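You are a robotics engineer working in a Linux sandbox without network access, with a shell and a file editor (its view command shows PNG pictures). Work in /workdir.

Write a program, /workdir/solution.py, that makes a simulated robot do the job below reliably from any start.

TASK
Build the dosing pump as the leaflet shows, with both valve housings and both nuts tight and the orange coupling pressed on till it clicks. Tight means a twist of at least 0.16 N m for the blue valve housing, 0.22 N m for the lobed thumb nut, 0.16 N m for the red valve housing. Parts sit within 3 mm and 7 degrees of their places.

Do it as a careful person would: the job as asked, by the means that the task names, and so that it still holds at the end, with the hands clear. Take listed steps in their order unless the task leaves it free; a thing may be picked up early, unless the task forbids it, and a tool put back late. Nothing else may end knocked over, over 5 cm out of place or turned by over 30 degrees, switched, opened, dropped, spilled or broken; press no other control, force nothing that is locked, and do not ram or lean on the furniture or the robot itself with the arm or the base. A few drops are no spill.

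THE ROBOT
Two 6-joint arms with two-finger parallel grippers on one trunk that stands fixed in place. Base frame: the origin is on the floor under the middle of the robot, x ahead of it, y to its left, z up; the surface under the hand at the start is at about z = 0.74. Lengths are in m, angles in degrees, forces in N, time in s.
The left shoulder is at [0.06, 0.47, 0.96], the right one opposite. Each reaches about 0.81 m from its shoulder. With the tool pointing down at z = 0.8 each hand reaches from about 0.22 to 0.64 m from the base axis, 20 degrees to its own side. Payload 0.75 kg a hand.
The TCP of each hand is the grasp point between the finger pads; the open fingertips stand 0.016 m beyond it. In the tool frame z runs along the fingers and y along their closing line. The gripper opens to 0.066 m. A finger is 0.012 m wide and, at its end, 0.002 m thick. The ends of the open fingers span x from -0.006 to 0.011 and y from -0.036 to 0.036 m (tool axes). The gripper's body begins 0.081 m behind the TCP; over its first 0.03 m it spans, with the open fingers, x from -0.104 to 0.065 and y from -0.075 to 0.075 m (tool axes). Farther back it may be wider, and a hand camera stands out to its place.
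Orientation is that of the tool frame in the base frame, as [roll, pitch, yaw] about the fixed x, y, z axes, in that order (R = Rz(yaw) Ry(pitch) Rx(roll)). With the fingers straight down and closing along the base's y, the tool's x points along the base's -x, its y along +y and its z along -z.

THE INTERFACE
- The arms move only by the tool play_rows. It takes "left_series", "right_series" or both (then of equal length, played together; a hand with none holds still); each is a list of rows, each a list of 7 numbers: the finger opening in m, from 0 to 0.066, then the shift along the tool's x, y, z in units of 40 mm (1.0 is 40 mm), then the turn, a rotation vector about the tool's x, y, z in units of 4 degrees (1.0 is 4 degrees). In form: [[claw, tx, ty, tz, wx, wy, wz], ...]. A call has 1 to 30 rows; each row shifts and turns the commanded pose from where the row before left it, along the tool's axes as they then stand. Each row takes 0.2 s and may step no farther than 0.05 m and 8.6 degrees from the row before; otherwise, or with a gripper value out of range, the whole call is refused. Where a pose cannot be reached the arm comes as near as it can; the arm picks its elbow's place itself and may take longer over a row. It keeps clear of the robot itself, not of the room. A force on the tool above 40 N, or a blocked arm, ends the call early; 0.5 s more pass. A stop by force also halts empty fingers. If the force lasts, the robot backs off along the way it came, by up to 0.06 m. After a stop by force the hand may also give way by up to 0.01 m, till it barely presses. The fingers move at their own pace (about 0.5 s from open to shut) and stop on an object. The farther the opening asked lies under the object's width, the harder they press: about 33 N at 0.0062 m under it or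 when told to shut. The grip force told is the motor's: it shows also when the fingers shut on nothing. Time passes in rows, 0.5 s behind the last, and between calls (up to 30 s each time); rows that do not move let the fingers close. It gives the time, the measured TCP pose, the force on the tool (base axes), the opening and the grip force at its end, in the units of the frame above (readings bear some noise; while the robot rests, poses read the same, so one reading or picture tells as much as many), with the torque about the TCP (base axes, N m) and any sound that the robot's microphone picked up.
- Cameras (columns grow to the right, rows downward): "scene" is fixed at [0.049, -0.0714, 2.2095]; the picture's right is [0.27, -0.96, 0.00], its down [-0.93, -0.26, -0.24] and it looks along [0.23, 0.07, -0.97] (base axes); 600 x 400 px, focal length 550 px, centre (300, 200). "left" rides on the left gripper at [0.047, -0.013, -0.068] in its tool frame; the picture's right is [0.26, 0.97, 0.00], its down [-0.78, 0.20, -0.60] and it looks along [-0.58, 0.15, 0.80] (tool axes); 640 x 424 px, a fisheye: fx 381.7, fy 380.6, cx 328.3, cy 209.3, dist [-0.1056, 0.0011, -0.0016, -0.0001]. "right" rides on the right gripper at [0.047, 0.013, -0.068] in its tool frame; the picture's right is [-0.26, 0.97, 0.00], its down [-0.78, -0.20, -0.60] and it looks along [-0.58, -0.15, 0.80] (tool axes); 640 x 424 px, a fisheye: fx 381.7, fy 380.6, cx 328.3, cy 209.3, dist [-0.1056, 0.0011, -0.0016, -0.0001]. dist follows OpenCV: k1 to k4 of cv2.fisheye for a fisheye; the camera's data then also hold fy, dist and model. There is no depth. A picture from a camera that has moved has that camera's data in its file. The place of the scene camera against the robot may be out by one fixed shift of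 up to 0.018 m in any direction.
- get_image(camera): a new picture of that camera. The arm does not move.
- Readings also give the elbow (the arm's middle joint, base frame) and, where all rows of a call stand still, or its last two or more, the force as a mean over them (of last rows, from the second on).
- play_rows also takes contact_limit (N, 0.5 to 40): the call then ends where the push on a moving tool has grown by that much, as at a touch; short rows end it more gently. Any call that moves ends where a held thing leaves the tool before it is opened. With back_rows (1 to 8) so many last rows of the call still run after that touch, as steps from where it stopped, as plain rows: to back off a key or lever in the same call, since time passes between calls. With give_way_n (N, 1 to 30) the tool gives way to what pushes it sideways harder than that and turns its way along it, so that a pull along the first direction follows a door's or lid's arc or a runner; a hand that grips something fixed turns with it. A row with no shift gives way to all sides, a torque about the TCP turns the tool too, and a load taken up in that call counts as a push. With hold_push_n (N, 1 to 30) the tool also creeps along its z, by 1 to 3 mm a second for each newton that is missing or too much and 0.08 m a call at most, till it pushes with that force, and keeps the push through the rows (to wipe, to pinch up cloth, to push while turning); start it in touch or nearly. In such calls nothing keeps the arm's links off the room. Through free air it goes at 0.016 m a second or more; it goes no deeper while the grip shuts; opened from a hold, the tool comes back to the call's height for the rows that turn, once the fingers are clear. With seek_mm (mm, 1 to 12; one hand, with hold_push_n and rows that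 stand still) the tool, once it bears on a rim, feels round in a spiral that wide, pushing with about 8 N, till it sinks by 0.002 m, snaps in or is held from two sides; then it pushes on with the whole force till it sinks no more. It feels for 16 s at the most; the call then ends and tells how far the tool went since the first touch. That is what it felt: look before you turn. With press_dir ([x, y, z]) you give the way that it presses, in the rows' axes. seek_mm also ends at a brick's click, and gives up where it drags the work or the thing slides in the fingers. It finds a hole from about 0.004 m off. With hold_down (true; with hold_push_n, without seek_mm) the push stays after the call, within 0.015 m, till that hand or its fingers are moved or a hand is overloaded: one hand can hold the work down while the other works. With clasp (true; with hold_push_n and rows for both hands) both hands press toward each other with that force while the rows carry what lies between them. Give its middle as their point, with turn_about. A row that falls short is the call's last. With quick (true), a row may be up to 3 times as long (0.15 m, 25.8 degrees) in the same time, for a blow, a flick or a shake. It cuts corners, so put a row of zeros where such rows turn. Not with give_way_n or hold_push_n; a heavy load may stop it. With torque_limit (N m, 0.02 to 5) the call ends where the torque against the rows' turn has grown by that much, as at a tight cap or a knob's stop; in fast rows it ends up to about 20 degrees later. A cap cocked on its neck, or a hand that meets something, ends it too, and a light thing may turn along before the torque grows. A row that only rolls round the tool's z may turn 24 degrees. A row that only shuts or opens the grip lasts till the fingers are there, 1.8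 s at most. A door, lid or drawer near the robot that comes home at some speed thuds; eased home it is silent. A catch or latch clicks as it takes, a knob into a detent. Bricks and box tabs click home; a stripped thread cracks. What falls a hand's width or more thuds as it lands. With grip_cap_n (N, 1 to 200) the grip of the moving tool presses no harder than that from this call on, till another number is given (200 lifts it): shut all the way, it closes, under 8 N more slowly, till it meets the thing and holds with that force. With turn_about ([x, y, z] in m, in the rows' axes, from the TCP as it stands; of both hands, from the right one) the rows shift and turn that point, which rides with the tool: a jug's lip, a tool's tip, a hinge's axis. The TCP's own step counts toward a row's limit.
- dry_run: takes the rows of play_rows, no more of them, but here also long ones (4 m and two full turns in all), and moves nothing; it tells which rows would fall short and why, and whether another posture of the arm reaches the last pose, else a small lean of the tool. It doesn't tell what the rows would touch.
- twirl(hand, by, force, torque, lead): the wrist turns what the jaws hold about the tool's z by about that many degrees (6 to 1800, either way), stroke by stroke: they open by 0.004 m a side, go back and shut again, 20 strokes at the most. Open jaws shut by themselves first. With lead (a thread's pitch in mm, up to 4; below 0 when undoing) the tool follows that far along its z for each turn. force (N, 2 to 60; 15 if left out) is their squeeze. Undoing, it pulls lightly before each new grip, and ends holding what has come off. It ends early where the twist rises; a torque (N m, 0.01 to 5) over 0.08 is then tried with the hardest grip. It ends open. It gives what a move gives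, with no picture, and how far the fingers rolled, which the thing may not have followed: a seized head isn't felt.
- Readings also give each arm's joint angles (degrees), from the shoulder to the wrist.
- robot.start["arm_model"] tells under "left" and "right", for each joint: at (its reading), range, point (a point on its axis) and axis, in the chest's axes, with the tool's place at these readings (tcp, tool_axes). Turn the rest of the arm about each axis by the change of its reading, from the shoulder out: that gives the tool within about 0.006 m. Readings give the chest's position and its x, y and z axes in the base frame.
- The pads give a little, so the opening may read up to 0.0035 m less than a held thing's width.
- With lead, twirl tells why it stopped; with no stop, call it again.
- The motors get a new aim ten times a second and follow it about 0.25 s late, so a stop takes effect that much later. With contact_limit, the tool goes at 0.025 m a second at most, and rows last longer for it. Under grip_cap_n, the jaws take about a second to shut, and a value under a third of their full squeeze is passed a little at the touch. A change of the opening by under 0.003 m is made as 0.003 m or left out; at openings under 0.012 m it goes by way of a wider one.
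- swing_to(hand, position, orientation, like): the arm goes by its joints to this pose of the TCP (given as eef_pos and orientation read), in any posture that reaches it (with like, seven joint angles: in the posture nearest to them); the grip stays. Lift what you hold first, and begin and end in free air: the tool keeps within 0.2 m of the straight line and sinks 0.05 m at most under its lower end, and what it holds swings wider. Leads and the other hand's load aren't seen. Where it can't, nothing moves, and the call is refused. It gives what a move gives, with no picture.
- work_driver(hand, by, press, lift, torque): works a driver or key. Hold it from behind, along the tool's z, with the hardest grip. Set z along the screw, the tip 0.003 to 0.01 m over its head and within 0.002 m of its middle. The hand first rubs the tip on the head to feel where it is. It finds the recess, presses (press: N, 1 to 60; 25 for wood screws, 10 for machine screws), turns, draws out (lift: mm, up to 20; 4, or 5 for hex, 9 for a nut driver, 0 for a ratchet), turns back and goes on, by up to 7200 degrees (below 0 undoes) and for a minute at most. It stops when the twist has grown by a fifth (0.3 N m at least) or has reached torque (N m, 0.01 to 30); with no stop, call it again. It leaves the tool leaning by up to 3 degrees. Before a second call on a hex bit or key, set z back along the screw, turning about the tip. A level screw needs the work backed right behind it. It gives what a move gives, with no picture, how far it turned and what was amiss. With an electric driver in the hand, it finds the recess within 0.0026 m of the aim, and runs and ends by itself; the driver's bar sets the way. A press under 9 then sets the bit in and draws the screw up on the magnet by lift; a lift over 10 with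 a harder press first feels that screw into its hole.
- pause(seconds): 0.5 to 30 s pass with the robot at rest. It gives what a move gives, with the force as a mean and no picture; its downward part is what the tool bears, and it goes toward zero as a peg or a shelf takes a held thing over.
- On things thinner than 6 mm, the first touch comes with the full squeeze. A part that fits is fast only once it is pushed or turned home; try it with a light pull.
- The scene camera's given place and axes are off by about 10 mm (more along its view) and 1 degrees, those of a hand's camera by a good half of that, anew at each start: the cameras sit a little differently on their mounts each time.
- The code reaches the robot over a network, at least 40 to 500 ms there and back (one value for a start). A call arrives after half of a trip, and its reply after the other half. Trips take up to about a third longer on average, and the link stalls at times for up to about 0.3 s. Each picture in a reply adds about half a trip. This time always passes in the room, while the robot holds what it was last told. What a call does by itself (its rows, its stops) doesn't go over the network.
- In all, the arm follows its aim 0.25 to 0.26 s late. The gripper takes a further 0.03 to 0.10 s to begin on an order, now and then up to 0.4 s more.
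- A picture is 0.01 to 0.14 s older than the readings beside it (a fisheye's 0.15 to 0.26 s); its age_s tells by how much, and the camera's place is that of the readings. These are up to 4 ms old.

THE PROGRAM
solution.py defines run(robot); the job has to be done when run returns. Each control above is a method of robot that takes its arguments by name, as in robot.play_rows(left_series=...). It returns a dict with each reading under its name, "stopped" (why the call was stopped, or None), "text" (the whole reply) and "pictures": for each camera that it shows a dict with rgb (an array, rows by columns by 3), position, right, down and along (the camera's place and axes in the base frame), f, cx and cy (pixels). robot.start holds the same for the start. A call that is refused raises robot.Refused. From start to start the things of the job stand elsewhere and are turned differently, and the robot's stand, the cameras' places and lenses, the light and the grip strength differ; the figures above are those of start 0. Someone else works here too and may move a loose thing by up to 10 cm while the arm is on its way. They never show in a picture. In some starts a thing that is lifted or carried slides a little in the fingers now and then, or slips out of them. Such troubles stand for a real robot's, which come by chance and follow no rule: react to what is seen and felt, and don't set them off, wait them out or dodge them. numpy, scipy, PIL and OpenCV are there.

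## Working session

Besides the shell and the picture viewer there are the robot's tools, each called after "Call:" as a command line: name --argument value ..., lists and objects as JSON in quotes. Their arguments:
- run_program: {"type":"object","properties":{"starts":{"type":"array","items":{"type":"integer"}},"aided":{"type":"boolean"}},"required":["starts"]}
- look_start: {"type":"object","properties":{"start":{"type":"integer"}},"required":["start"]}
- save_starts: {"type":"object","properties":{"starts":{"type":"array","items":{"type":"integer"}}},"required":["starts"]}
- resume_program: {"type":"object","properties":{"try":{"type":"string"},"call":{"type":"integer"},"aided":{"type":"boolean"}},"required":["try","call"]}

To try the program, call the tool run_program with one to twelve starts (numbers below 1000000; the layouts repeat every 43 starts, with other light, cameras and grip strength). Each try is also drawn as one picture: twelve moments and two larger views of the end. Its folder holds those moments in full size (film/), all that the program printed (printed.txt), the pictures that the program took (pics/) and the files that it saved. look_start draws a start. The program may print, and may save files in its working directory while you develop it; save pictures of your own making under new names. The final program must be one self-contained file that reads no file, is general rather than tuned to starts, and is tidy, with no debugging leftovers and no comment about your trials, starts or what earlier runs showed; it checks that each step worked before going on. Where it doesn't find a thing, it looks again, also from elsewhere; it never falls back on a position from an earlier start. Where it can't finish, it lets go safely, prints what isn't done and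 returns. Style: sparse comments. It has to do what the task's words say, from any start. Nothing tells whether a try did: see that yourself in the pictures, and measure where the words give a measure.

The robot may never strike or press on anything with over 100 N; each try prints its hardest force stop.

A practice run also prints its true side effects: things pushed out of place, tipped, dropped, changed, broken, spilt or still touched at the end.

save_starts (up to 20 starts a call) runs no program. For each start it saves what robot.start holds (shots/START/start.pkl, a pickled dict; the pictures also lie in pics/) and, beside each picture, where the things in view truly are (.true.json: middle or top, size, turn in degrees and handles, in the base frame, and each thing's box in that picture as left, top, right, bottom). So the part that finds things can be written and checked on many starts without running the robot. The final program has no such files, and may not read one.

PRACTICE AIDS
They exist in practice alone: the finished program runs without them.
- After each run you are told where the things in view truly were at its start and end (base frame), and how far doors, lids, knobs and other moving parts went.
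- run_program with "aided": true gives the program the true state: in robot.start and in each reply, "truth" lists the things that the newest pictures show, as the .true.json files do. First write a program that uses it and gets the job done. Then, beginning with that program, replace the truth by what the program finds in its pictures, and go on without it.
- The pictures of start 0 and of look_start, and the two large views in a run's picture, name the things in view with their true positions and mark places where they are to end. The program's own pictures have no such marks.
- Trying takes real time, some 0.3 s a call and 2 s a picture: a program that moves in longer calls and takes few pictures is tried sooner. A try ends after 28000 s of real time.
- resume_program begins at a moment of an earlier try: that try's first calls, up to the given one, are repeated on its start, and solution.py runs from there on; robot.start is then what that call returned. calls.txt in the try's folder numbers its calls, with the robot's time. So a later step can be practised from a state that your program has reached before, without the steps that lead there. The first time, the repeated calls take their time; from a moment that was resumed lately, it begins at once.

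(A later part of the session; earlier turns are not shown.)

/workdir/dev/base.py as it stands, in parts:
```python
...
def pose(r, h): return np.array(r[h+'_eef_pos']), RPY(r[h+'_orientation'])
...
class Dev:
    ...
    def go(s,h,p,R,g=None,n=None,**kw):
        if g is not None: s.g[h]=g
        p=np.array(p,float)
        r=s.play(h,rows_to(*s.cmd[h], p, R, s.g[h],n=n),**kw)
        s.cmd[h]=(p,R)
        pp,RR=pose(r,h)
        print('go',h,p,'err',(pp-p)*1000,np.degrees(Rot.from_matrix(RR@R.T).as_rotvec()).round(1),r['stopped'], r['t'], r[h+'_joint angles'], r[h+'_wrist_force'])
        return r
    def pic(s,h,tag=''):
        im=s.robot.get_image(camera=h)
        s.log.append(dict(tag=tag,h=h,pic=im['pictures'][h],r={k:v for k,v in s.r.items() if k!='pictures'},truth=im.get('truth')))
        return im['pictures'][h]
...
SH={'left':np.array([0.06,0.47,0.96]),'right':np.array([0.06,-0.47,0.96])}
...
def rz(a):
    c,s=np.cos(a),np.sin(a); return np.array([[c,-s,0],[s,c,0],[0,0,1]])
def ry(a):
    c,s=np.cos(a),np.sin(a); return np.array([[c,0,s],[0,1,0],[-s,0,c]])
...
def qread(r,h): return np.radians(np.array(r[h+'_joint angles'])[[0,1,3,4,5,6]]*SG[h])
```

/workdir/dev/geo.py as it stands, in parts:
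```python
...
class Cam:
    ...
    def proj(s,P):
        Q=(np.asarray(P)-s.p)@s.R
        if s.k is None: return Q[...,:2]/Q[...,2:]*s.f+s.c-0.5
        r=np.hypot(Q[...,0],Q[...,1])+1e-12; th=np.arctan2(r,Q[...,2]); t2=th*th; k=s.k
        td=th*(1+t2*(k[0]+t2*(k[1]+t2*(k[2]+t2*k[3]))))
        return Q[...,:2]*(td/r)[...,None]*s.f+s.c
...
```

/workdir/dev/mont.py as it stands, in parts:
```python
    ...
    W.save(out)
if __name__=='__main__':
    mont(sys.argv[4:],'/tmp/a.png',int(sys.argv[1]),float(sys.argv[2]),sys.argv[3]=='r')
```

View /tmp/a.png

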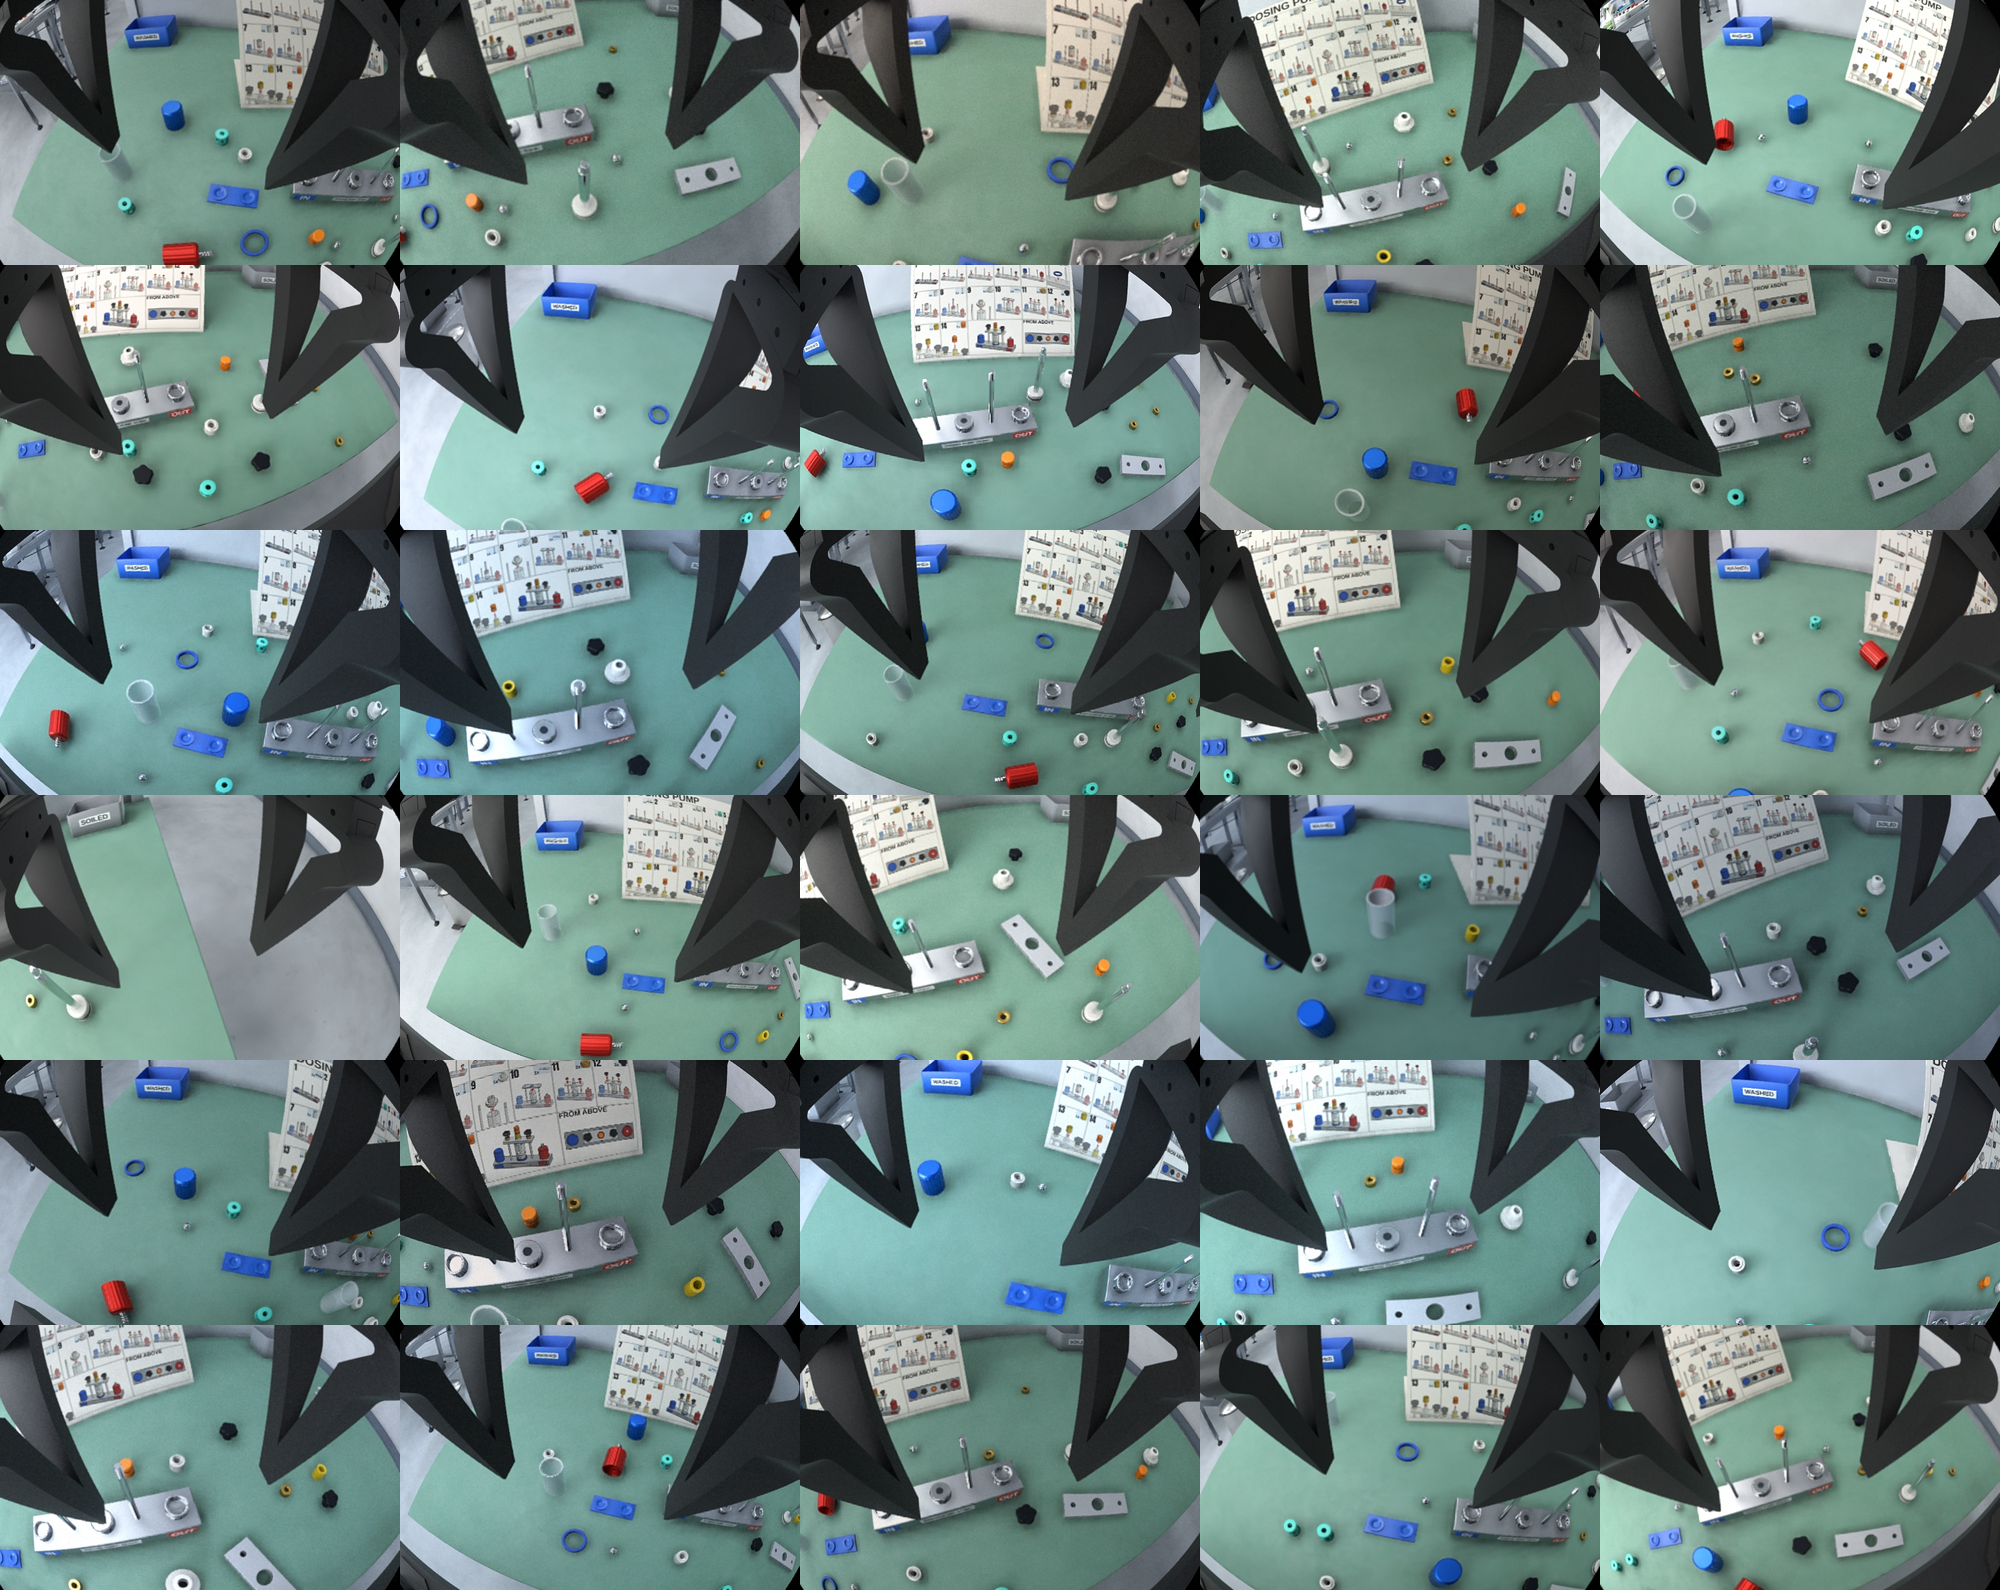

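```bash
cd /workdir; cat > dev/col.py <<'EOF'
import numpy as np, cv2
def feats(rgb):
    L=np.log(cv2.GaussianBlur(rgb.astype(np.float32),(0,0),0.8)+8)
    u,v,w=L[...,0]-L[...,1],L[...,2]-L[...,1],L[...,1]
    s=np.s_[::4,::4]
    cand=(u[s]<-0.1)&(u[s]>-0.9)&(v[s]<0.12)&(v[s]>-0.5)&(w[s]>3.9)&(u[s]+v[s]<-0.2)
    u0,v0=np.median(u[s][cand]),np.median(v[s][cand])
    m=(cand&(np.hypot(u[s]-u0,v[s]-v0)<0.07)).astype(np.float32)
    m=cv2.erode(m,np.ones((3,3)))
    out=[]
    for a in (u,v,w):
        g=np.median(a[s][m>0])
        k=lambda x,sg: cv2.GaussianBlur(x,(0,0),sg)
        b=(k(a[s]*m,5)+0.02*(k(a[s]*m,18)+1e-3*g)/(k(m,18)+1e-3))/(k(m,5)+0.02)
        out.append(a-cv2.resize(b,a.shape[::-1]))
    return out,u0,v0,np.median(w[s][m>0])
EOF
cat > /tmp/t.py <<'EOF'
import sys; sys.path.insert(0,'dev')
from geo import *; from col import *
from scipy import ndimage as ni
import json
S={}
for s in range(20):
    d=pickle.load(open(f'shots/{s}/start.pkl','rb'))
    for h in ('left','right'):
        pic=d['pictures'][h]; c=Cam(pic); (u,v,w),u0,v0,w0=feats(pic['rgb'])
        if h=='left': print(s,np.round([u0,v0,w0],2),end='; ')
        fg=(np.hypot(u,v)>0.12)|(abs(w)>0.45)
        lab,n=ni.label(fg); ar=np.bincount(lab.ravel()); cm=np.array(ni.center_of_mass(fg,lab,range(n+1)))[:,::-1]
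        for t in json.load(open(f'shots/{s}/pics/000_{h}.true.json'))['things']:
            p=c.proj(t['centre']); dist=np.linalg.norm(t['centre']-c.p); A=(t['size'][0]*380/dist)**2
            ok=(ar>0.25*A)&(ar<4*A)&(np.linalg.norm(cm-p,axis=1)<28); ok[0]=False
            if ok.sum()==1:
                m=ni.binary_erosion(lab==np.argmax(ok))
                if m.sum()>5: S.setdefault(t['name'],[]).append([np.median(a[m]) for a in (u,v,w)]+[np.percentile(w[m],10),np.percentile(w[m],90),u0,v0])
print()
for n,a in S.items():
    a=np.array(a); print(f'{n:20s}',len(a),*[f'{k}:{np.percentile(a[:,i],[10,50,90]).round(2)}' for i,k in enumerate(['u','v','w','w10','w90'])])
out=[]
for s,h in [(6,'right'),(9,'left'),(10,'left'),(2,'left')]:
    pic=pickle.load(open(f'shots/{s}/start.pkl','rb'))['pictures'][h]; (u,v,w),*_=feats(pic['rgb'])
    g=lambda a,k: np.repeat(np.clip(128+a*k,0,255).astype(np.uint8)[...,None],3,2)
    out.append(np.hstack([g(u,300),g(v,300),g(w,150)])[::-1,::-1])
cv2.imwrite('/tmp/a.png',np.vstack(out))
EOF
python3 /tmp/t.py
```

```text
0 [-0.33 -0.02  5.09]; 1 [-0.25 -0.09  5.08]; 2 [-0.21 -0.14  5.1 ]; 3 [-0.27 -0.1   5.23]; 4 [-0.27 -0.05  5.27]; 5 [-0.25 -0.13  4.92]; 6 [-0.34 -0.01  5.15]; 7 [-0.3  -0.09  5.07]; 8 [-0.23 -0.1   5.15]; 9 [-0.26 -0.1   5.18]; 10 [-0.34 -0.02  4.86]; 11 [-0.31 -0.05  5.01]; 12 [-0.35 -0.01  5.22]; 13 [-0.29 -0.03  5.21]; 14 [-0.31 -0.05  5.08]; 15 [-0.28 -0.08  5.12]; 16 [-0.29 -0.09  5.23]; 17 [-0.3  -0.08  5.17]; 18 [-0.3  -0.08  5.15]; 19 [-0.31 -0.03  5.21]; 
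valve seat           36 u:[0.21 0.25 0.27] v:[0.06 0.07 0.08] w:[0.   0.14 0.3 ] w10:[-0.68 -0.34 -0.05] w90:[0.24 0.32 0.44]
valve ball           39 u:[0.19 0.22 0.25] v:[0.09 0.1  0.12] w:[-0.08  0.03  0.13] w10:[-0.48 -0.27 -0.14] w90:[0.12 0.24 0.44]
ball cage            32 u:[-0.52 -0.46 -0.37] v:[0.02 0.03 0.04] w:[-0.02  0.18  0.36] w10:[-0.74 -0.41 -0.06] w90:[0.24 0.39 0.49]
brass spacer         25 u:[0.29 0.35 0.4 ] v:[-0.46 -0.42 -0.26] w:[-0.49 -0.29 -0.11] w10:[-0.85 -0.71 -0.6 ] w90:[-0.24 -0.12  0.15]
barrel seal          15 u:[-0.17 -0.15 -0.12] v:[0.53 0.59 0.61] w:[-0.63 -0.47 -0.44] w10:[-1.27 -0.8  -0.63] w90:[-0.32 -0.29 -0.26]
pump barrel          7 u:[0.12 0.14 0.2 ] v:[0.07 0.08 0.1 ] w:[0.02 0.09 0.3 ] w10:[-0.43 -0.05  0.17] w90:[0.13 0.21 0.39]
rod gland            15 u:[0.25 0.28 0.29] v:[0.07 0.07 0.09] w:[0.18 0.35 0.39] w10:[-0.21  0.09  0.16] w90:[0.37 0.47 0.52]
lobed thumb nut      20 u:[0.13 0.18 0.21] v:[0.14 0.22 0.26] w:[-1.45 -1.36 -1.09] w10:[-1.66 -1.5  -1.25] w90:[-1.12 -1.02 -0.94]
red valve housing    2 u:[1.48 1.49 1.5 ] v:[0.01 0.01 0.01] w:[-1.35 -1.16 -0.97] w10:[-2.8  -2.72 -2.64] w90:[-0.63 -0.6  -0.56]
stroke sleeve        10 u:[0.33 0.39 0.43] v:[-1.1  -1.    0.04] w:[-2.53  0.02  0.08] w10:[-2.65 -0.44 -0.21] w90:[-0.18  0.18  0.29]
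pump piston          5 u:[0.26 0.27 0.34] v:[-0.5   0.08  0.09] w:[0.02 0.27 0.32] w10:[-0.21 -0.09  0.02] w90:[0.17 0.42 0.42]
blue valve housing   13 u:[-0.74 -0.58 -0.44] v:[0.58 0.71 0.78] w:[-0.79 -0.47 -0.15] w10:[-1.13 -1.   -0.74] w90:[-0.37 -0.19 -0.03]
pump yoke            10 u:[0.25 0.26 0.26] v:[0.13 0.13 0.14] w:[0.2  0.22 0.27] w10:[-0.23 -0.13 -0.05] w90:[0.24 0.25 0.32]
scipy/ndimage/_measurements.py:1550: RuntimeWarning: invalid value encountered in divide
  results = [sum_labels(input * grids[dir].astype(float), labels, index) / normalizer
```

View /tmp/a.png

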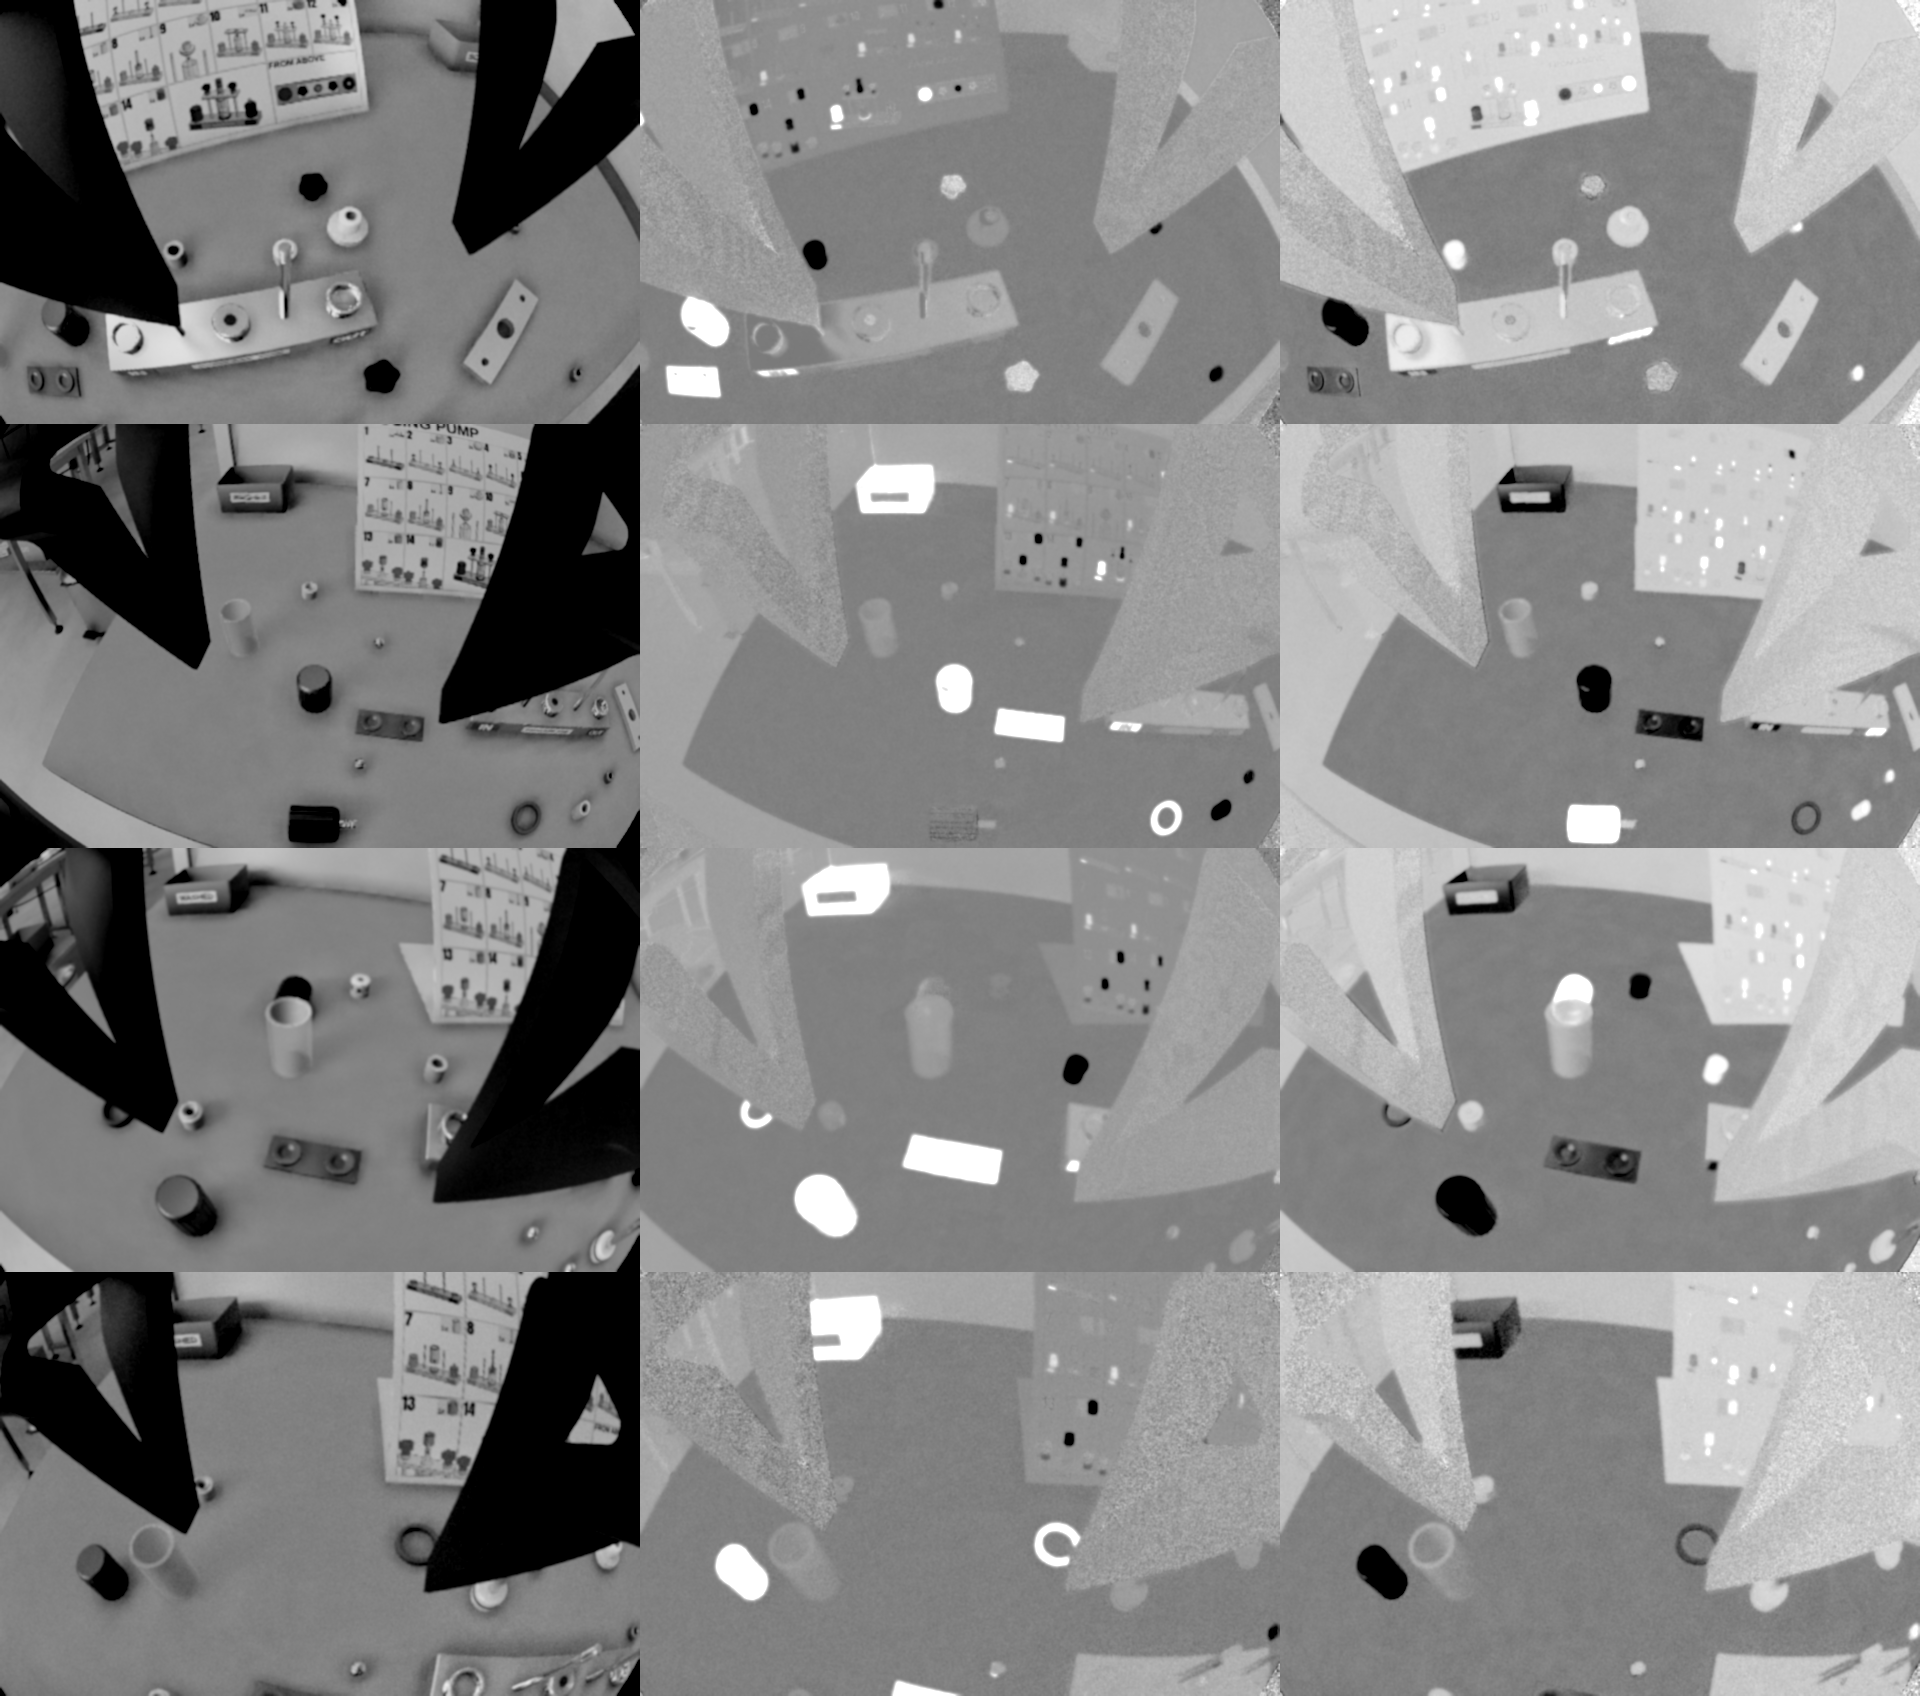

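```bash
cd /workdir; cat > dev/fit0.py <<'EOF'
from geo import *
from col import feats
from scipy import ndimage as ni
PROF={'valve seat':[(0,16,12),(16,20,9.3)],'ball cage':[(0,23,12)],'brass spacer':[(0,11,10)],'barrel seal':[(0,8,22.5)],
'pump barrel':[(0,74,21.5)],'pump piston':[(0,16,16.5)],'rod gland':[(0,7,16.5),(7,13,21.5),(13,34,11)],'stroke sleeve':[(0,22,11)],'blue valve housing':[(0,50,21)],'valve ball':None}
def blocked(C,P,prof):
    D=C-P; a=(D[:,:2]**2).sum(1); b=(P[:,:2]*D[:,:2]).sum(1); hit=np.zeros(len(P),bool)
    for z0,z1,r in prof:
        q=b*b-a*((P[:,:2]**2).sum(1)-(r-0.15)**2); s=np.sqrt(np.maximum(q,0))
        ta,tb=(z0+.1-P[:,2])/D[:,2],(z1-.1-P[:,2])/D[:,2]
        hit|=(q>0)&(np.maximum(np.maximum((-b-s)/a,np.minimum(ta,tb)),0)<np.minimum((-b+s)/a,np.maximum(ta,tb)))
    return hit
def outline(prof,C,step):
    # object frame, mm ; returns P,T, and ids
    if prof is None:
        c=np.array([0,0,8.]); d=C-c; n=np.linalg.norm(d); d/=n; e=np.cross(d,[0,0,1.]); e/=np.linalg.norm(e); f=np.cross(d,e)
        a=np.linspace(0,2*np.pi,max(12,int(50/step)),endpoint=False)[:,None]
        return c+d*64/n+8*np.sqrt(1-64/n/n)*(e*np.cos(a)+f*np.sin(a)), -e*np.sin(a)+f*np.cos(a)
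    d=np.hypot(C[0],C[1]); az=np.arctan2(C[1],C[0]); P=[];T=[]
    for z0,z1,r in prof:
        lim=np.arccos(min(1,r/d))
        for z,a0,a1 in ((z0,-lim,lim),(z1,lim,2*np.pi-lim)):
            n=max(2,int((a1-a0)*r/step)); a=az+a0+(np.arange(n)+.5)/n*(a1-a0)
            P.append(np.c_[r*np.cos(a),r*np.sin(a),a*0+z]); T.append(np.c_[-np.sin(a),np.cos(a),a*0])
        if d>r:
            n=max(1,int((z1-z0)*d/np.linalg.norm(C)/step)); z=z0+(np.arange(n)+.5)/n*(z1-z0)
            for s in (1,-1):
                P.append(np.c_[z*0+r*np.cos(az+s*lim),z*0+r*np.sin(az+s*lim),z]); T.append(np.c_[z*0,z*0,z*0+s])
    P=np.vstack(P);T=np.vstack(T)
    far=P+(P-C)
    k=~blocked(C,far,prof)
    return P[k],T[k]
def prep(rgb):
    a=cv2.GaussianBlur(rgb.astype(np.float32),(0,0),0.6); y=a.mean(2)
    return np.dstack([y,1.8*(a[...,0]-a[...,1]),1.8*(a[...,2]-a[...,1])])
def search(img,uv,n,reach):
    t=np.arange(-reach-1.5,reach+1.51,0.5); tg=n[:,::-1]*[1,-1]; prof=0
    for o in (-0.8,0,0.8):
        p=((uv+o*tg)[:,None]+t[None,:,None]*n[:,None]).astype(np.float32)
        prof=prof+cv2.remap(img,p[...,0],p[...,1],cv2.INTER_LINEAR)/3
    g=np.linalg.norm(prof[:,4:]-prof[:,:-4],axis=-1); t=t[2:-2]
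    pk=(g[:,1:-1]>=g[:,:-2])&(g[:,1:-1]>g[:,2:])
    sc=np.sqrt(g[:,1:-1])*pk*np.exp(-0.5*(t[1:-1]/reach*1.2)**2); j=sc.argmax(1)+1; i=np.arange(len(j))
    a,b,c=g[i,j-1],g[i,j],g[i,j+1]
    return t[j]+0.25*(a-c)/np.minimum(a-2*b+c,-1e-6), b*(sc.max(1)>0)
def normals(c,P,T):
    uv=c.proj(P); t=c.proj(P+1e-4*T)-uv; t/=np.linalg.norm(t,axis=1,keepdims=True)+1e-12
    return uv,t[:,::-1]*[1,-1]
def moved(c,x):
    return Cam(c.pic,c.p+x[:3]*1e-3,Rot.from_rotvec(np.radians(x[3:6])).as_matrix()@c.R)
def fingermask(L,h):
    w=np.median([feats(e['pic']['rgb'])[0][2] for e in L if e['h']==h and e['tag']==''][:15],0)
    return ni.binary_dilation(w<-0.45,iterations=4)
EOF
cat > dev/ba0.py <<'EOF'
import sys; sys.path.insert(0,'dev')
from fit0 import *
from scipy.optimize import least_squares
run=sys.argv[1]
L=pickle.load(open(f'runs/{run}/log.pkl','rb'))
T={}
for e in L:
    for t in e['truth']:
        if t['name'] in PROF and not any(k[0]==t['name'] and np.linalg.norm(np.subtract(k[1],t['centre']))<0.01 for k in T): T[(t['name'],tuple(t['centre']))]=t
B=[(n,np.array([c[0],c[1],0.74])) for n,c in T]
FM={h:fingermask(L,h) for h in ('left','right')}
def pts(c,fm,step=3):
    out=[]
    for i,(n,o) in enumerate(B):
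        d=np.linalg.norm(c.p-o); P,Tn=outline(PROF[n],(c.p-o)*1e3,step*d*1e3/380); Pw=o+P*1e-3
        uv,nn=normals(c,Pw,Tn); ok=(uv>8).all(1)&(uv<[632,416]).all(1)&(((Pw-c.p)@c.R[:,2])>0.3*d)
        ok[ok]&=~fm[uv[ok,1].astype(int),uv[ok,0].astype(int)]
        if ok.mean()>0.6: out.append((i,P[ok],Tn[ok],uv[ok],nn[ok]))
    return out
res=[];last={}
for k,e in enumerate(L):
    c0=Cam(e['pic']); img=prep(e['pic']['rgb']); fm=FM[e['h']]
    if e['tag']=='grip': continue
    (u,v,w),*_=feats(e['pic']['rgb']); fg=((np.hypot(u,v)>0.09)&~fm)
    lab,n=ni.label(fg); ar=np.bincount(lab.ravel()); cm=np.array(ni.center_of_mass(fg,lab,range(1,n+1)))[:,::-1]; ar=ar[1:]
    M=[]
    for i,P,Tn,uv,nn in pts(c0,fm*False):
        hull=cv2.convexHull(uv.astype(np.float32)); m=cv2.moments(hull); cc=np.array([m['m10'],m['m01']])/m['m00']
        ok=(ar>0.6*m['m00'])&(ar<1.6*m['m00'])&(np.linalg.norm(cm-cc,axis=1)<45)
        if ok.sum()==1:
            X=B[i][1]+P.mean(0)*1e-3; M.append((X,cm[ok][0]-cc+c0.proj(X)))
    if len(M)<2: continue
    X=np.array([m[0] for m in M]);U=np.array([m[1] for m in M])
    x=least_squares(lambda x:np.r_[(moved(c0,x).proj(X)-U).ravel(),x[:3]/6,x[3:]/3],np.zeros(6),loss='soft_l1').x
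    for reach in (6,4,3,2,2):
        c=moved(c0,x); O=pts(c,fm)
        if not O: break
        ids=np.concatenate([np.full(len(o[1]),o[0]) for o in O]); Pl,Tn,uv,nn=[np.vstack([o[j] for o in O]) for j in (1,2,3,4)]
        P=Pl*1e-3+np.array([B[i][1] for i in ids])
        d,g=search(img,uv,nn,reach); ok=g>8; E=uv+d[:,None]*nn
        s=least_squares(lambda x:np.r_[((moved(c0,x).proj(P[ok])-E[ok])*nn[ok]).sum(1),x[:3]/15,x[3:]/5],x,loss='cauchy',f_scale=reach/4); x=s.x
    r=s.fun[:-6]; sd=np.sqrt(np.diag(np.linalg.inv(s.jac.T@s.jac)))*0.6
    res.append(dict(k=k,h=e['h'],x=x,sd=sd,ids=ids[ok],Pl=Pl[ok],E=E[ok],n=nn[ok],r=r,c0=c0,q=qread(e['r'],e['h']),tag=e['tag'],F=e['r'][e['h']+'_wrist_force']))
    p,R=pose(e['r'],e['h']); c=moved(c0,x); dR=c.R@c0.R.T
    if len(sys.argv)>2 and k%3==0 or e['tag']=='rep' and k<20: print(k,e['h'][0],e['tag'],len(O),np.median(abs(r)).round(2),'tcp',((c.p+dR@(p-c0.p)-p)*1e3).round(1),'rot',x[3:].round(2),'tool',(R.T@x[3:]).round(2),sd.round(1)[[2,3]])
for e in res: e['c0'].pic={k:v for k,v in e['c0'].pic.items() if k!='rgb'}
pickle.dump((B,res),open(f'runs/{run}/ba0.pkl','wb'))
EOF
time python3 dev/ba0.py 005_start0 v; python3 dev/ba0.py 005_start43 >/dev/null
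```

```text
0 r  6 0.39 tcp [-1.  -4.5  6. ] rot [-2.08  0.52  1.27] tool [-0.13  2.08 -1.36] [0.9 0.1]
3 r  5 0.35 tcp [-6.3 -3.8 -0.6] rot [-1.66 -1.51  0.32] tool [ 2.08  0.78 -0.41] [1.1 0.2]
6 r rep 6 0.37 tcp [-0.7 -1.2  2.1] rot [-1.7  -0.48  0.62] tool [ 1.71  0.3  -0.69] [0.5 0.1]
7 r rep 5 0.41 tcp [-1.2 -1.2  1.9] rot [-1.73 -0.54  0.73] tool [ 1.79  0.25 -0.73] [0.5 0.1]
9 r  5 0.29 tcp [-16.6  -5.6 -17. ] rot [-1.11 -5.22  0.88] tool [ 4.25 -2.77 -1.88] [3.8 0.1]
12 r  6 0.29 tcp [1.7 0.5 4. ] rot [-1.39 -0.98  1.06] tool [ 1.38 -1.07 -1.  ] [0.6 0.2]
14 r rep 7 0.36 tcp [-2.9 -2.4  2. ] rot [-1.85  0.36  0.75] tool [ 0.62  1.91 -0.31] [1.1 0.1]
15 r rep 7 0.43 tcp [-3.  -2.5  1.8] rot [-1.84  0.41  0.86] tool [ 0.6   1.96 -0.32] [1.1 0.1]
18 r  5 0.31 tcp [-6.5  0.8  1.4] rot [-1.86 -0.9   1.25] tool [ 1.79 -0.68 -1.47] [1.1 0.1]
21 r  9 0.41 tcp [-0.6  0.8  3.1] rot [-1.26 -1.43  0.91] tool [ 1.06 -1.24 -1.34] [0.4 0.1]
24 r  12 0.39 tcp [-1.7 -6.   3.4] rot [-1.69  0.63  1.27] tool [ 0.26  1.86 -1.15] [0.6 0.1]
27 r  8 0.37 tcp [ 0.1 -1.2  4.5] rot [-1.4  -1.17  1.1 ] tool [ 1.94 -0.33 -0.81] [0.7 0.1]
30 r rep 4 0.27 tcp [ 3.1 -5.2  4.3] rot [0.01 0.   1.31] tool [ 0.41 -0.33 -1.2 ] [0.7 0.4]
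33 r  8 0.33 tcp [-0.2 -3.4  3.5] rot [-1.34 -1.37  1.05] tool [ 1.76  0.54 -1.18] [0.5 0.1]
36 r  7 0.36 tcp [ 0.1 -2.5  2.8] rot [-1.46 -0.51  1.3 ] tool [ 1.58  0.07 -1.25] [0.4 0.1]
39 r rep 8 0.43 tcp [-1.5 -5.5  1.3] rot [-1.79 -0.72  0.85] tool [ 0.82  1.74 -0.86] [0.4 0.1]
42 r  9 0.36 tcp [ 1.2 -6.3  2.8] rot [-1.6   0.09  1.41] tool [ 0.19  1.39 -1.61] [0.5 0.1]
45 r  7 0.4 tcp [-0.3 -2.5  2.4] rot [-1.48 -0.62  1.39] tool [ 1.86 -0.01 -1.03] [0.5 0.2]
54 l  8 0.34 tcp [-5.6  1.1 11.2] rot [-0.42  1.02  3.35] tool [ 0.99  0.04 -3.39] [0.5 0.1]
57 l  6 0.37 tcp [-1.6  7.6  8.3] rot [-0.39  0.68  3.4 ] tool [ 0.4  -1.2  -3.25] [0.9 0.1]
60 l rep 8 0.37 tcp [-4.1  3.8  9.3] rot [-0.84 -0.15  3.47] tool [ 0.59 -1.01 -3.37] [0.4 0.1]
63 l  5 0.4 tcp [-1.4 10.  18.3] rot [0.21 1.23 3.67] tool [ 0.18  0.35 -3.86] [0.8 0.1]
66 l  6 0.43 tcp [-9.  -2.3 10.7] rot [-1.   -0.02  3.09] tool [ 1.14  0.53 -2.99] [0.9 0.1]
69 l rep 4 0.3 tcp [-16.2   3.2   7. ] rot [-0.94 -3.97  3.69] tool [-2.99 -0.51 -4.59] [2.5 0.2]
72 l  11 0.42 tcp [-8.3  2.7  8.6] rot [-1.43  0.56  3.41] tool [ 1.14 -0.19 -3.55] [0.3 0.1]
75 l  7 0.4 tcp [-6.1 -0.5 10.4] rot [-0.5   0.51  3.51] tool [ 0.78 -0.22 -3.49] [0.5 0.1]
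78 l  8 0.37 tcp [-4.   4.  11.6] rot [-1.64 -0.14  2.85] tool [ 0.92 -0.98 -3.01] [0.6 0.1]
81 l  5 0.37 tcp [-4.6 -5.6 15.8] rot [-1.04  2.    3.33] tool [-0.03  1.33 -3.79] [2.4 0.1]
84 l rep 7 0.45 tcp [-10.1   0.1   7. ] rot [-1.63 -0.23  3.34] tool [ 0.94 -0.2  -3.6 ] [0.5 0.1]
87 l  10 0.39 tcp [-5.2  2.4 10.5] rot [-0.62 -0.24  3.06] tool [ 1.09 -0.53 -2.89] [0.3 0.1]
90 l  8 0.46 tcp [-7.1  2.2 10.2] rot [-1.2  -0.03  3.17] tool [ 1.27 -0.34 -3.13] [0.4 0.1]
93 l rep 7 0.42 tcp [-10.4  -0.8   7.8] rot [-1.41  0.1   3.4 ] tool [ 1.02  0.14 -3.54] [0.4 0.1]
96 l  8 0.36 tcp [-4.2  5.9  9.9] rot [-1.22  1.45  3.21] tool [ 1.11 -0.18 -3.55] [0.6 0.1]
99 l  7 0.55 tcp [-38.4   4.2 -19.9] rot [-1.34 -8.4   4.04] tool [-8.52 -2.28 -3.3 ] [2.6 0.2]
real	0m10.220s
user	0m9.951s
sys	0m0.347s
```

```bash
cd /workdir; cat > dev/ba1.py <<'EOF'
import sys; sys.path.insert(0,'dev')
from fit0 import *
def gn(f,x,it=8,sc=0.5,nprior=0,eps=1e-3):
    for _ in range(it):
        r=f(x); J=np.array([(f(x+eps*e)-r)/eps for e in np.eye(len(x))]).T
        w=1/(1+(r/sc)**2); 
        if nprior: w[-nprior:]=1
        H=J.T@(J*w[:,None]); x=x-np.linalg.solve(H,J.T@(w*r))
    return x,H,f(x)
if __name__=='__main__':
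  for run in sys.argv[1:]:
    B,res=pickle.load(open(f'runs/{run}/ba0.pkl','rb'))
    res=[e for e in res if len(set(e['ids']))>=6 and np.median(abs(e['r']))<0.5 and abs(e['x'][3:]).max()<4.5]
    names=sorted({b[0] for b in B}); O=np.array([b[1] for b in B]); ni_=np.array([names.index(b[0]) for b in B])
    H_=np.array([PROF[n][-1][1] if PROF[n] else 16 for n in names])
    nb=len(B); nn=len(names)
    def world(e,g):
        dp=g[:2*nb].reshape(-1,2); dr=g[2*nb:2*nb+nn]; dh=g[2*nb+nn:2*nb+2*nn]; P=e['Pl'].copy(); t=ni_[e['ids']]
        rad=P[:,:2]/np.linalg.norm(P[:,:2],axis=1,keepdims=True); P[:,:2]+=rad*dr[t][:,None]+dp[e['ids']]; P[:,2]*=1+dh[t]/H_[t]
        return O[e['ids']]+P*1e-3
    def r1(e,x,g): return ((moved(e['c0'],x).proj(world(e,g))-e['E']-g[-2:])*e['n']).sum(1)
    g=np.zeros(2*nb+2*nn+2); pr=np.r_[np.full(2*nb,1/0.3),np.full(nn*2,1/0.5),1e3,1e3]*1.5
    for it in range(8):
        S=np.diag(pr**2); b=pr**2*g; st=[]
        for e in res:
            r=r1(e,e['x'],g); w=1/(1+(r/0.5)**2)
            A=np.array([(r1(e,e['x']+1e-3*v,g)-r)/1e-3 for v in np.eye(6)]).T; G=np.array([(r1(e,e['x'],g+1e-3*v)-r)/1e-3 for v in np.eye(len(g))]).T
            Haa=A.T@(A*w[:,None]); Hag=A.T@(G*w[:,None]); K=np.linalg.inv(Haa); ba=A.T@(w*r)
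            S+=G.T@(G*w[:,None])-Hag.T@K@Hag; b+=G.T@(w*r)-Hag.T@K@ba; st.append((K,Hag,ba)); e['H']=Haa; e['r']=r
        dg=-np.linalg.solve(S,b); g+=dg
        for e,(K,Hag,ba) in zip(res,st): e['x']=e['x']-K@(ba+Hag@dg)
    print(run,len(res),'med',np.median(abs(np.concatenate([e['r'] for e in res]))),'dp',abs(g[:2*nb]).max())
    for i,n in enumerate(names): print('  ',n,g[2*nb+i].round(2),g[2*nb+nn+i].round(2))
    pickle.dump((B,res,g),open(f'runs/{run}/ba1.pkl','wb'))
EOF
python3 dev/ba1.py 005_start0 005_start43
cat > dev/ba2.py <<'EOF'
import sys; sys.path.insert(0,'dev')
from ba1 import *
def frames(h,q):
    R1=rz(q[0]); R2=R1@ry(q[1]); R3=R1@ry(q[1]+q[2]); R4=R3@rz(q[3]); R5=R4@ry(q[4]); R=R5@rz(q[5])
    e=SH[h]+R2@[0.06,0,0.3]; w=e+0.3*R3[:,2]
    return np.array([SH[h],SH[h],e,w,w,w]),np.array([R1[:,2],R1[:,1],R1[:,1],R3[:,2],R4[:,1],R[:,2]]),R
def design(e,terms):
    h=e['h']; q=e['q']; O,A,R=frames(h,q); c=e['c0'].p
    tw=lambda o,a: np.r_[np.cross(a,c-o)*1e3*np.pi/180,a]
    Jq=np.array([tw(o,a) for o,a in zip(O,A)]).T
    w=O[3]; ms=[(0.8,(O[1]+O[2])/2),(0.8,(O[2]+w)/2),(0.9,w+0.08*R[:,2])]
    tq=np.array([sum(np.cross(p-O[j],[0,0,-9.8*m])@A[j] for m,p in ms[[0,0,1,2,2,2][j]:]) for j in range(6)])
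    D=[];S=[]
    for t in terms:
        if t=='mount': D+=[np.r_[R[:,i],0,0,0] for i in range(3)]+[np.r_[0,0,0,R[:,i]] for i in range(3)]; S+=[6]*3+[3]*3
        if t=='off': D+=list(Jq.T); S+=[2]*6
        if t=='sag': D+=[Jq[:,j]*tq[j] for j in (1,2,3,4)]; S+=[0.3,0.5,3,3]
        if t=='base': D+=[np.r_[np.eye(3)[i],0,0,0] for i in range(3)]+[tw(SH[h],np.eye(3)[i]) for i in range(2)]; S+=[8]*3+[2]*2
        if t=='gain': D+=[Jq[:,j]*(q[j]-np.radians([40*(1 if h=='right' else -1),20,90,0,70,0])[j]) for j in range(6)]; S+=[2]*6
        if t=='sin': D+=[Jq[:,j]*f(q[j]) for j in range(6) for f in (np.sin,np.cos)]; S+=[1]*12
        if t=='sign': D+=[Jq[:,j]*np.tanh(tq[j]/0.03) for j in (3,4)]; S+=[1]*2
        if t=='len': D+=[np.r_[v,0,0,0] for v in ((O[2]-O[1])/.306,A[3],A[1])]; S+=[5]*3
    return np.array(D).T,np.array(S,float)
if __name__=='__main__':
  for run in sys.argv[1:]:
    B,res,g=pickle.load(open(f'runs/{run}/ba1.pkl','rb'))
    for h in ('right','left'):
        E=[e for e in res if e['h']==h]
        for terms in (['mount'],['mount','off'],['mount','off','sag'],['mount','off','base'],['mount','off','gain'],['mount','off','sag','sign'],['mount','off','sag','base','len'],['mount','off','sag','base','gain']):
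            Ds=[design(e,terms) for e in E]; Ws=[np.linalg.inv(np.linalg.inv(e['H'])*0.5+np.diag([.3]*3+[.05]*3)**2) for e in E]
            H=sum(D.T@W@D for (D,S),W in zip(Ds,Ws))+np.diag(Ds[0][1]**-2); x=np.linalg.solve(H,sum(D.T@W@e['x'] for (D,S),W,e in zip(Ds,Ws,E)))
            r=np.array([e['x']-D@x for (D,S),e in zip(Ds,E)]); chi=np.mean([a@W@a for a,W in zip(r,Ws)])/6
            print(run[4:],h,len(E),'+'.join(terms),'chi2',chi.round(1),(1.48*np.median(abs(r),0)).round(2))
            if terms==['mount','off','sag']: print('     ',x.round(2))
EOF
python3 dev/ba2.py 005_start0 005_start43
```

```text
005_start0 68 med 0.20519958592912707 dp 0.5842222925517471
   ball cage -0.1 -0.81
   barrel seal -0.58 -1.06
   blue valve housing -0.54 -1.49
   brass spacer -0.29 -0.78
   pump barrel -0.43 -0.07
   pump piston -0.13 1.84
   rod gland 0.11 -0.73
   stroke sleeve -0.25 -0.69
   valve ball -0.65 -0.5
   valve seat -0.12 -0.13
005_start43 65 med 0.21611125080683832 dp 0.527261010333235
   ball cage -0.1 -0.75
   barrel seal -0.62 -1.14
   blue valve housing -0.69 -1.51
   brass spacer -0.32 -0.97
   pump barrel -0.45 0.04
   pump piston -0.03 1.73
   rod gland 0.19 -0.82
   stroke sleeve -0.29 -0.82
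   valve ball -0.96 -0.27
   valve seat -0.07 -0.01
start0 right 34 mount chi2 68.7 [1.35 1.96 1.13 0.68 1.32 0.21]
start0 right 34 mount+off chi2 1.5 [0.83 1.15 0.69 0.11 0.12 0.04]
start0 right 34 mount+off+sag chi2 1.3 [0.75 0.99 0.62 0.11 0.12 0.05]
      [ 2.41  1.29 -3.36 -0.19 -0.03 -0.58  0.4   0.47 -0.45 -1.86  0.74  0.43 -0.02  0.03 -0.12  0.18]
start0 right 34 mount+off+base chi2 0.6 [0.49 0.7  0.48 0.08 0.07 0.04]
start0 right 34 mount+off+gain chi2 1.2 [0.79 0.92 0.64 0.12 0.14 0.05]
start0 right 34 mount+off+sag+sign chi2 1.3 [0.77 1.01 0.62 0.1  0.11 0.04]
start0 right 34 mount+off+sag+base+len chi2 0.5 [0.48 0.53 0.48 0.07 0.07 0.03]
start0 right 34 mount+off+sag+base+gain chi2 0.6 [0.53 0.57 0.56 0.07 0.07 0.03]
start0 left 34 mount chi2 19.1 [0.84 0.66 1.22 0.23 0.47 0.22]
start0 left 34 mount+off chi2 1.7 [0.68 0.87 1.09 0.15 0.13 0.05]
start0 left 34 mount+off+sag chi2 1.6 [0.73 0.85 1.03 0.11 0.14 0.04]
      [ 7.79 -1.77 -7.42  0.03 -0.   -2.28  0.1  -0.16 -0.18 -0.81 -0.41 -0.85 -0.01  0.04  0.44  0.11]
start0 left 34 mount+off+base chi2 0.7 [0.41 0.66 0.66 0.1  0.11 0.04]
start0 left 34 mount+off+gain chi2 1.5 [0.7  0.88 1.01 0.12 0.15 0.07]
start0 left 34 mount+off+sag+sign chi2 1.6 [0.76 0.86 1.04 0.11 0.14 0.05]
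start0 left 34 mount+off+sag+base+len chi2 0.6 [0.33 0.63 0.54 0.1  0.07 0.04]
start0 left 34 mount+off+sag+base+gain chi2 0.6 [0.47 0.66 0.59 0.11 0.07 0.06]
start43 right 34 mount chi2 61.9 [1.   1.33 1.24 0.7  1.32 0.24]
start43 right 34 mount+off chi2 1.4 [0.66 1.03 0.57 0.1  0.13 0.06]
start43 right 34 mount+off+sag chi2 1.2 [0.62 0.97 0.56 0.12 0.15 0.05]
      [ 4.98  0.03  1.97 -0.36  0.32  1.11  0.52  0.57 -0.48 -1.81  0.71 -0.92 -0.03  0.05 -0.18  0.01]
start43 right 34 mount+off+base chi2 0.7 [0.67 0.47 0.69 0.08 0.12 0.05]
start43 right 34 mount+off+gain chi2 1.1 [0.53 0.95 0.56 0.12 0.15 0.07]
start43 right 34 mount+off+sag+sign chi2 1.2 [0.61 0.97 0.56 0.12 0.15 0.05]
start43 right 34 mount+off+sag+base+len chi2 0.7 [0.75 0.47 0.69 0.09 0.11 0.05]
start43 right 34 mount+off+sag+base+gain chi2 0.6 [0.69 0.47 0.7  0.08 0.11 0.05]
start43 left 31 mount chi2 22.5 [1.13 1.01 1.68 0.2  0.53 0.29]
start43 left 31 mount+off chi2 3.4 [0.43 1.26 1.43 0.16 0.16 0.09]
start43 left 31 mount+off+sag chi2 3.2 [0.44 1.04 1.31 0.15 0.16 0.11]
      [-5.49  5.3   4.31  0.34  0.22 -2.22  0.14 -0.18  0.48 -0.91 -0.34 -0.4  -0.   -0.14  0.53  0.22]
start43 left 31 mount+off+base chi2 2.0 [0.65 0.91 1.36 0.14 0.1  0.09]
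start43 left 31 mount+off+gain chi2 3.1 [0.58 1.2  1.38 0.17 0.17 0.12]
start43 left 31 mount+off+sag+sign chi2 3.2 [0.48 1.07 1.29 0.15 0.16 0.1 ]
start43 left 31 mount+off+sag+base+len chi2 1.9 [0.59 0.89 1.19 0.16 0.1  0.09]
start43 left 31 mount+off+sag+base+gain chi2 1.9 [0.68 1.   1.17 0.17 0.1  0.1 ]
```

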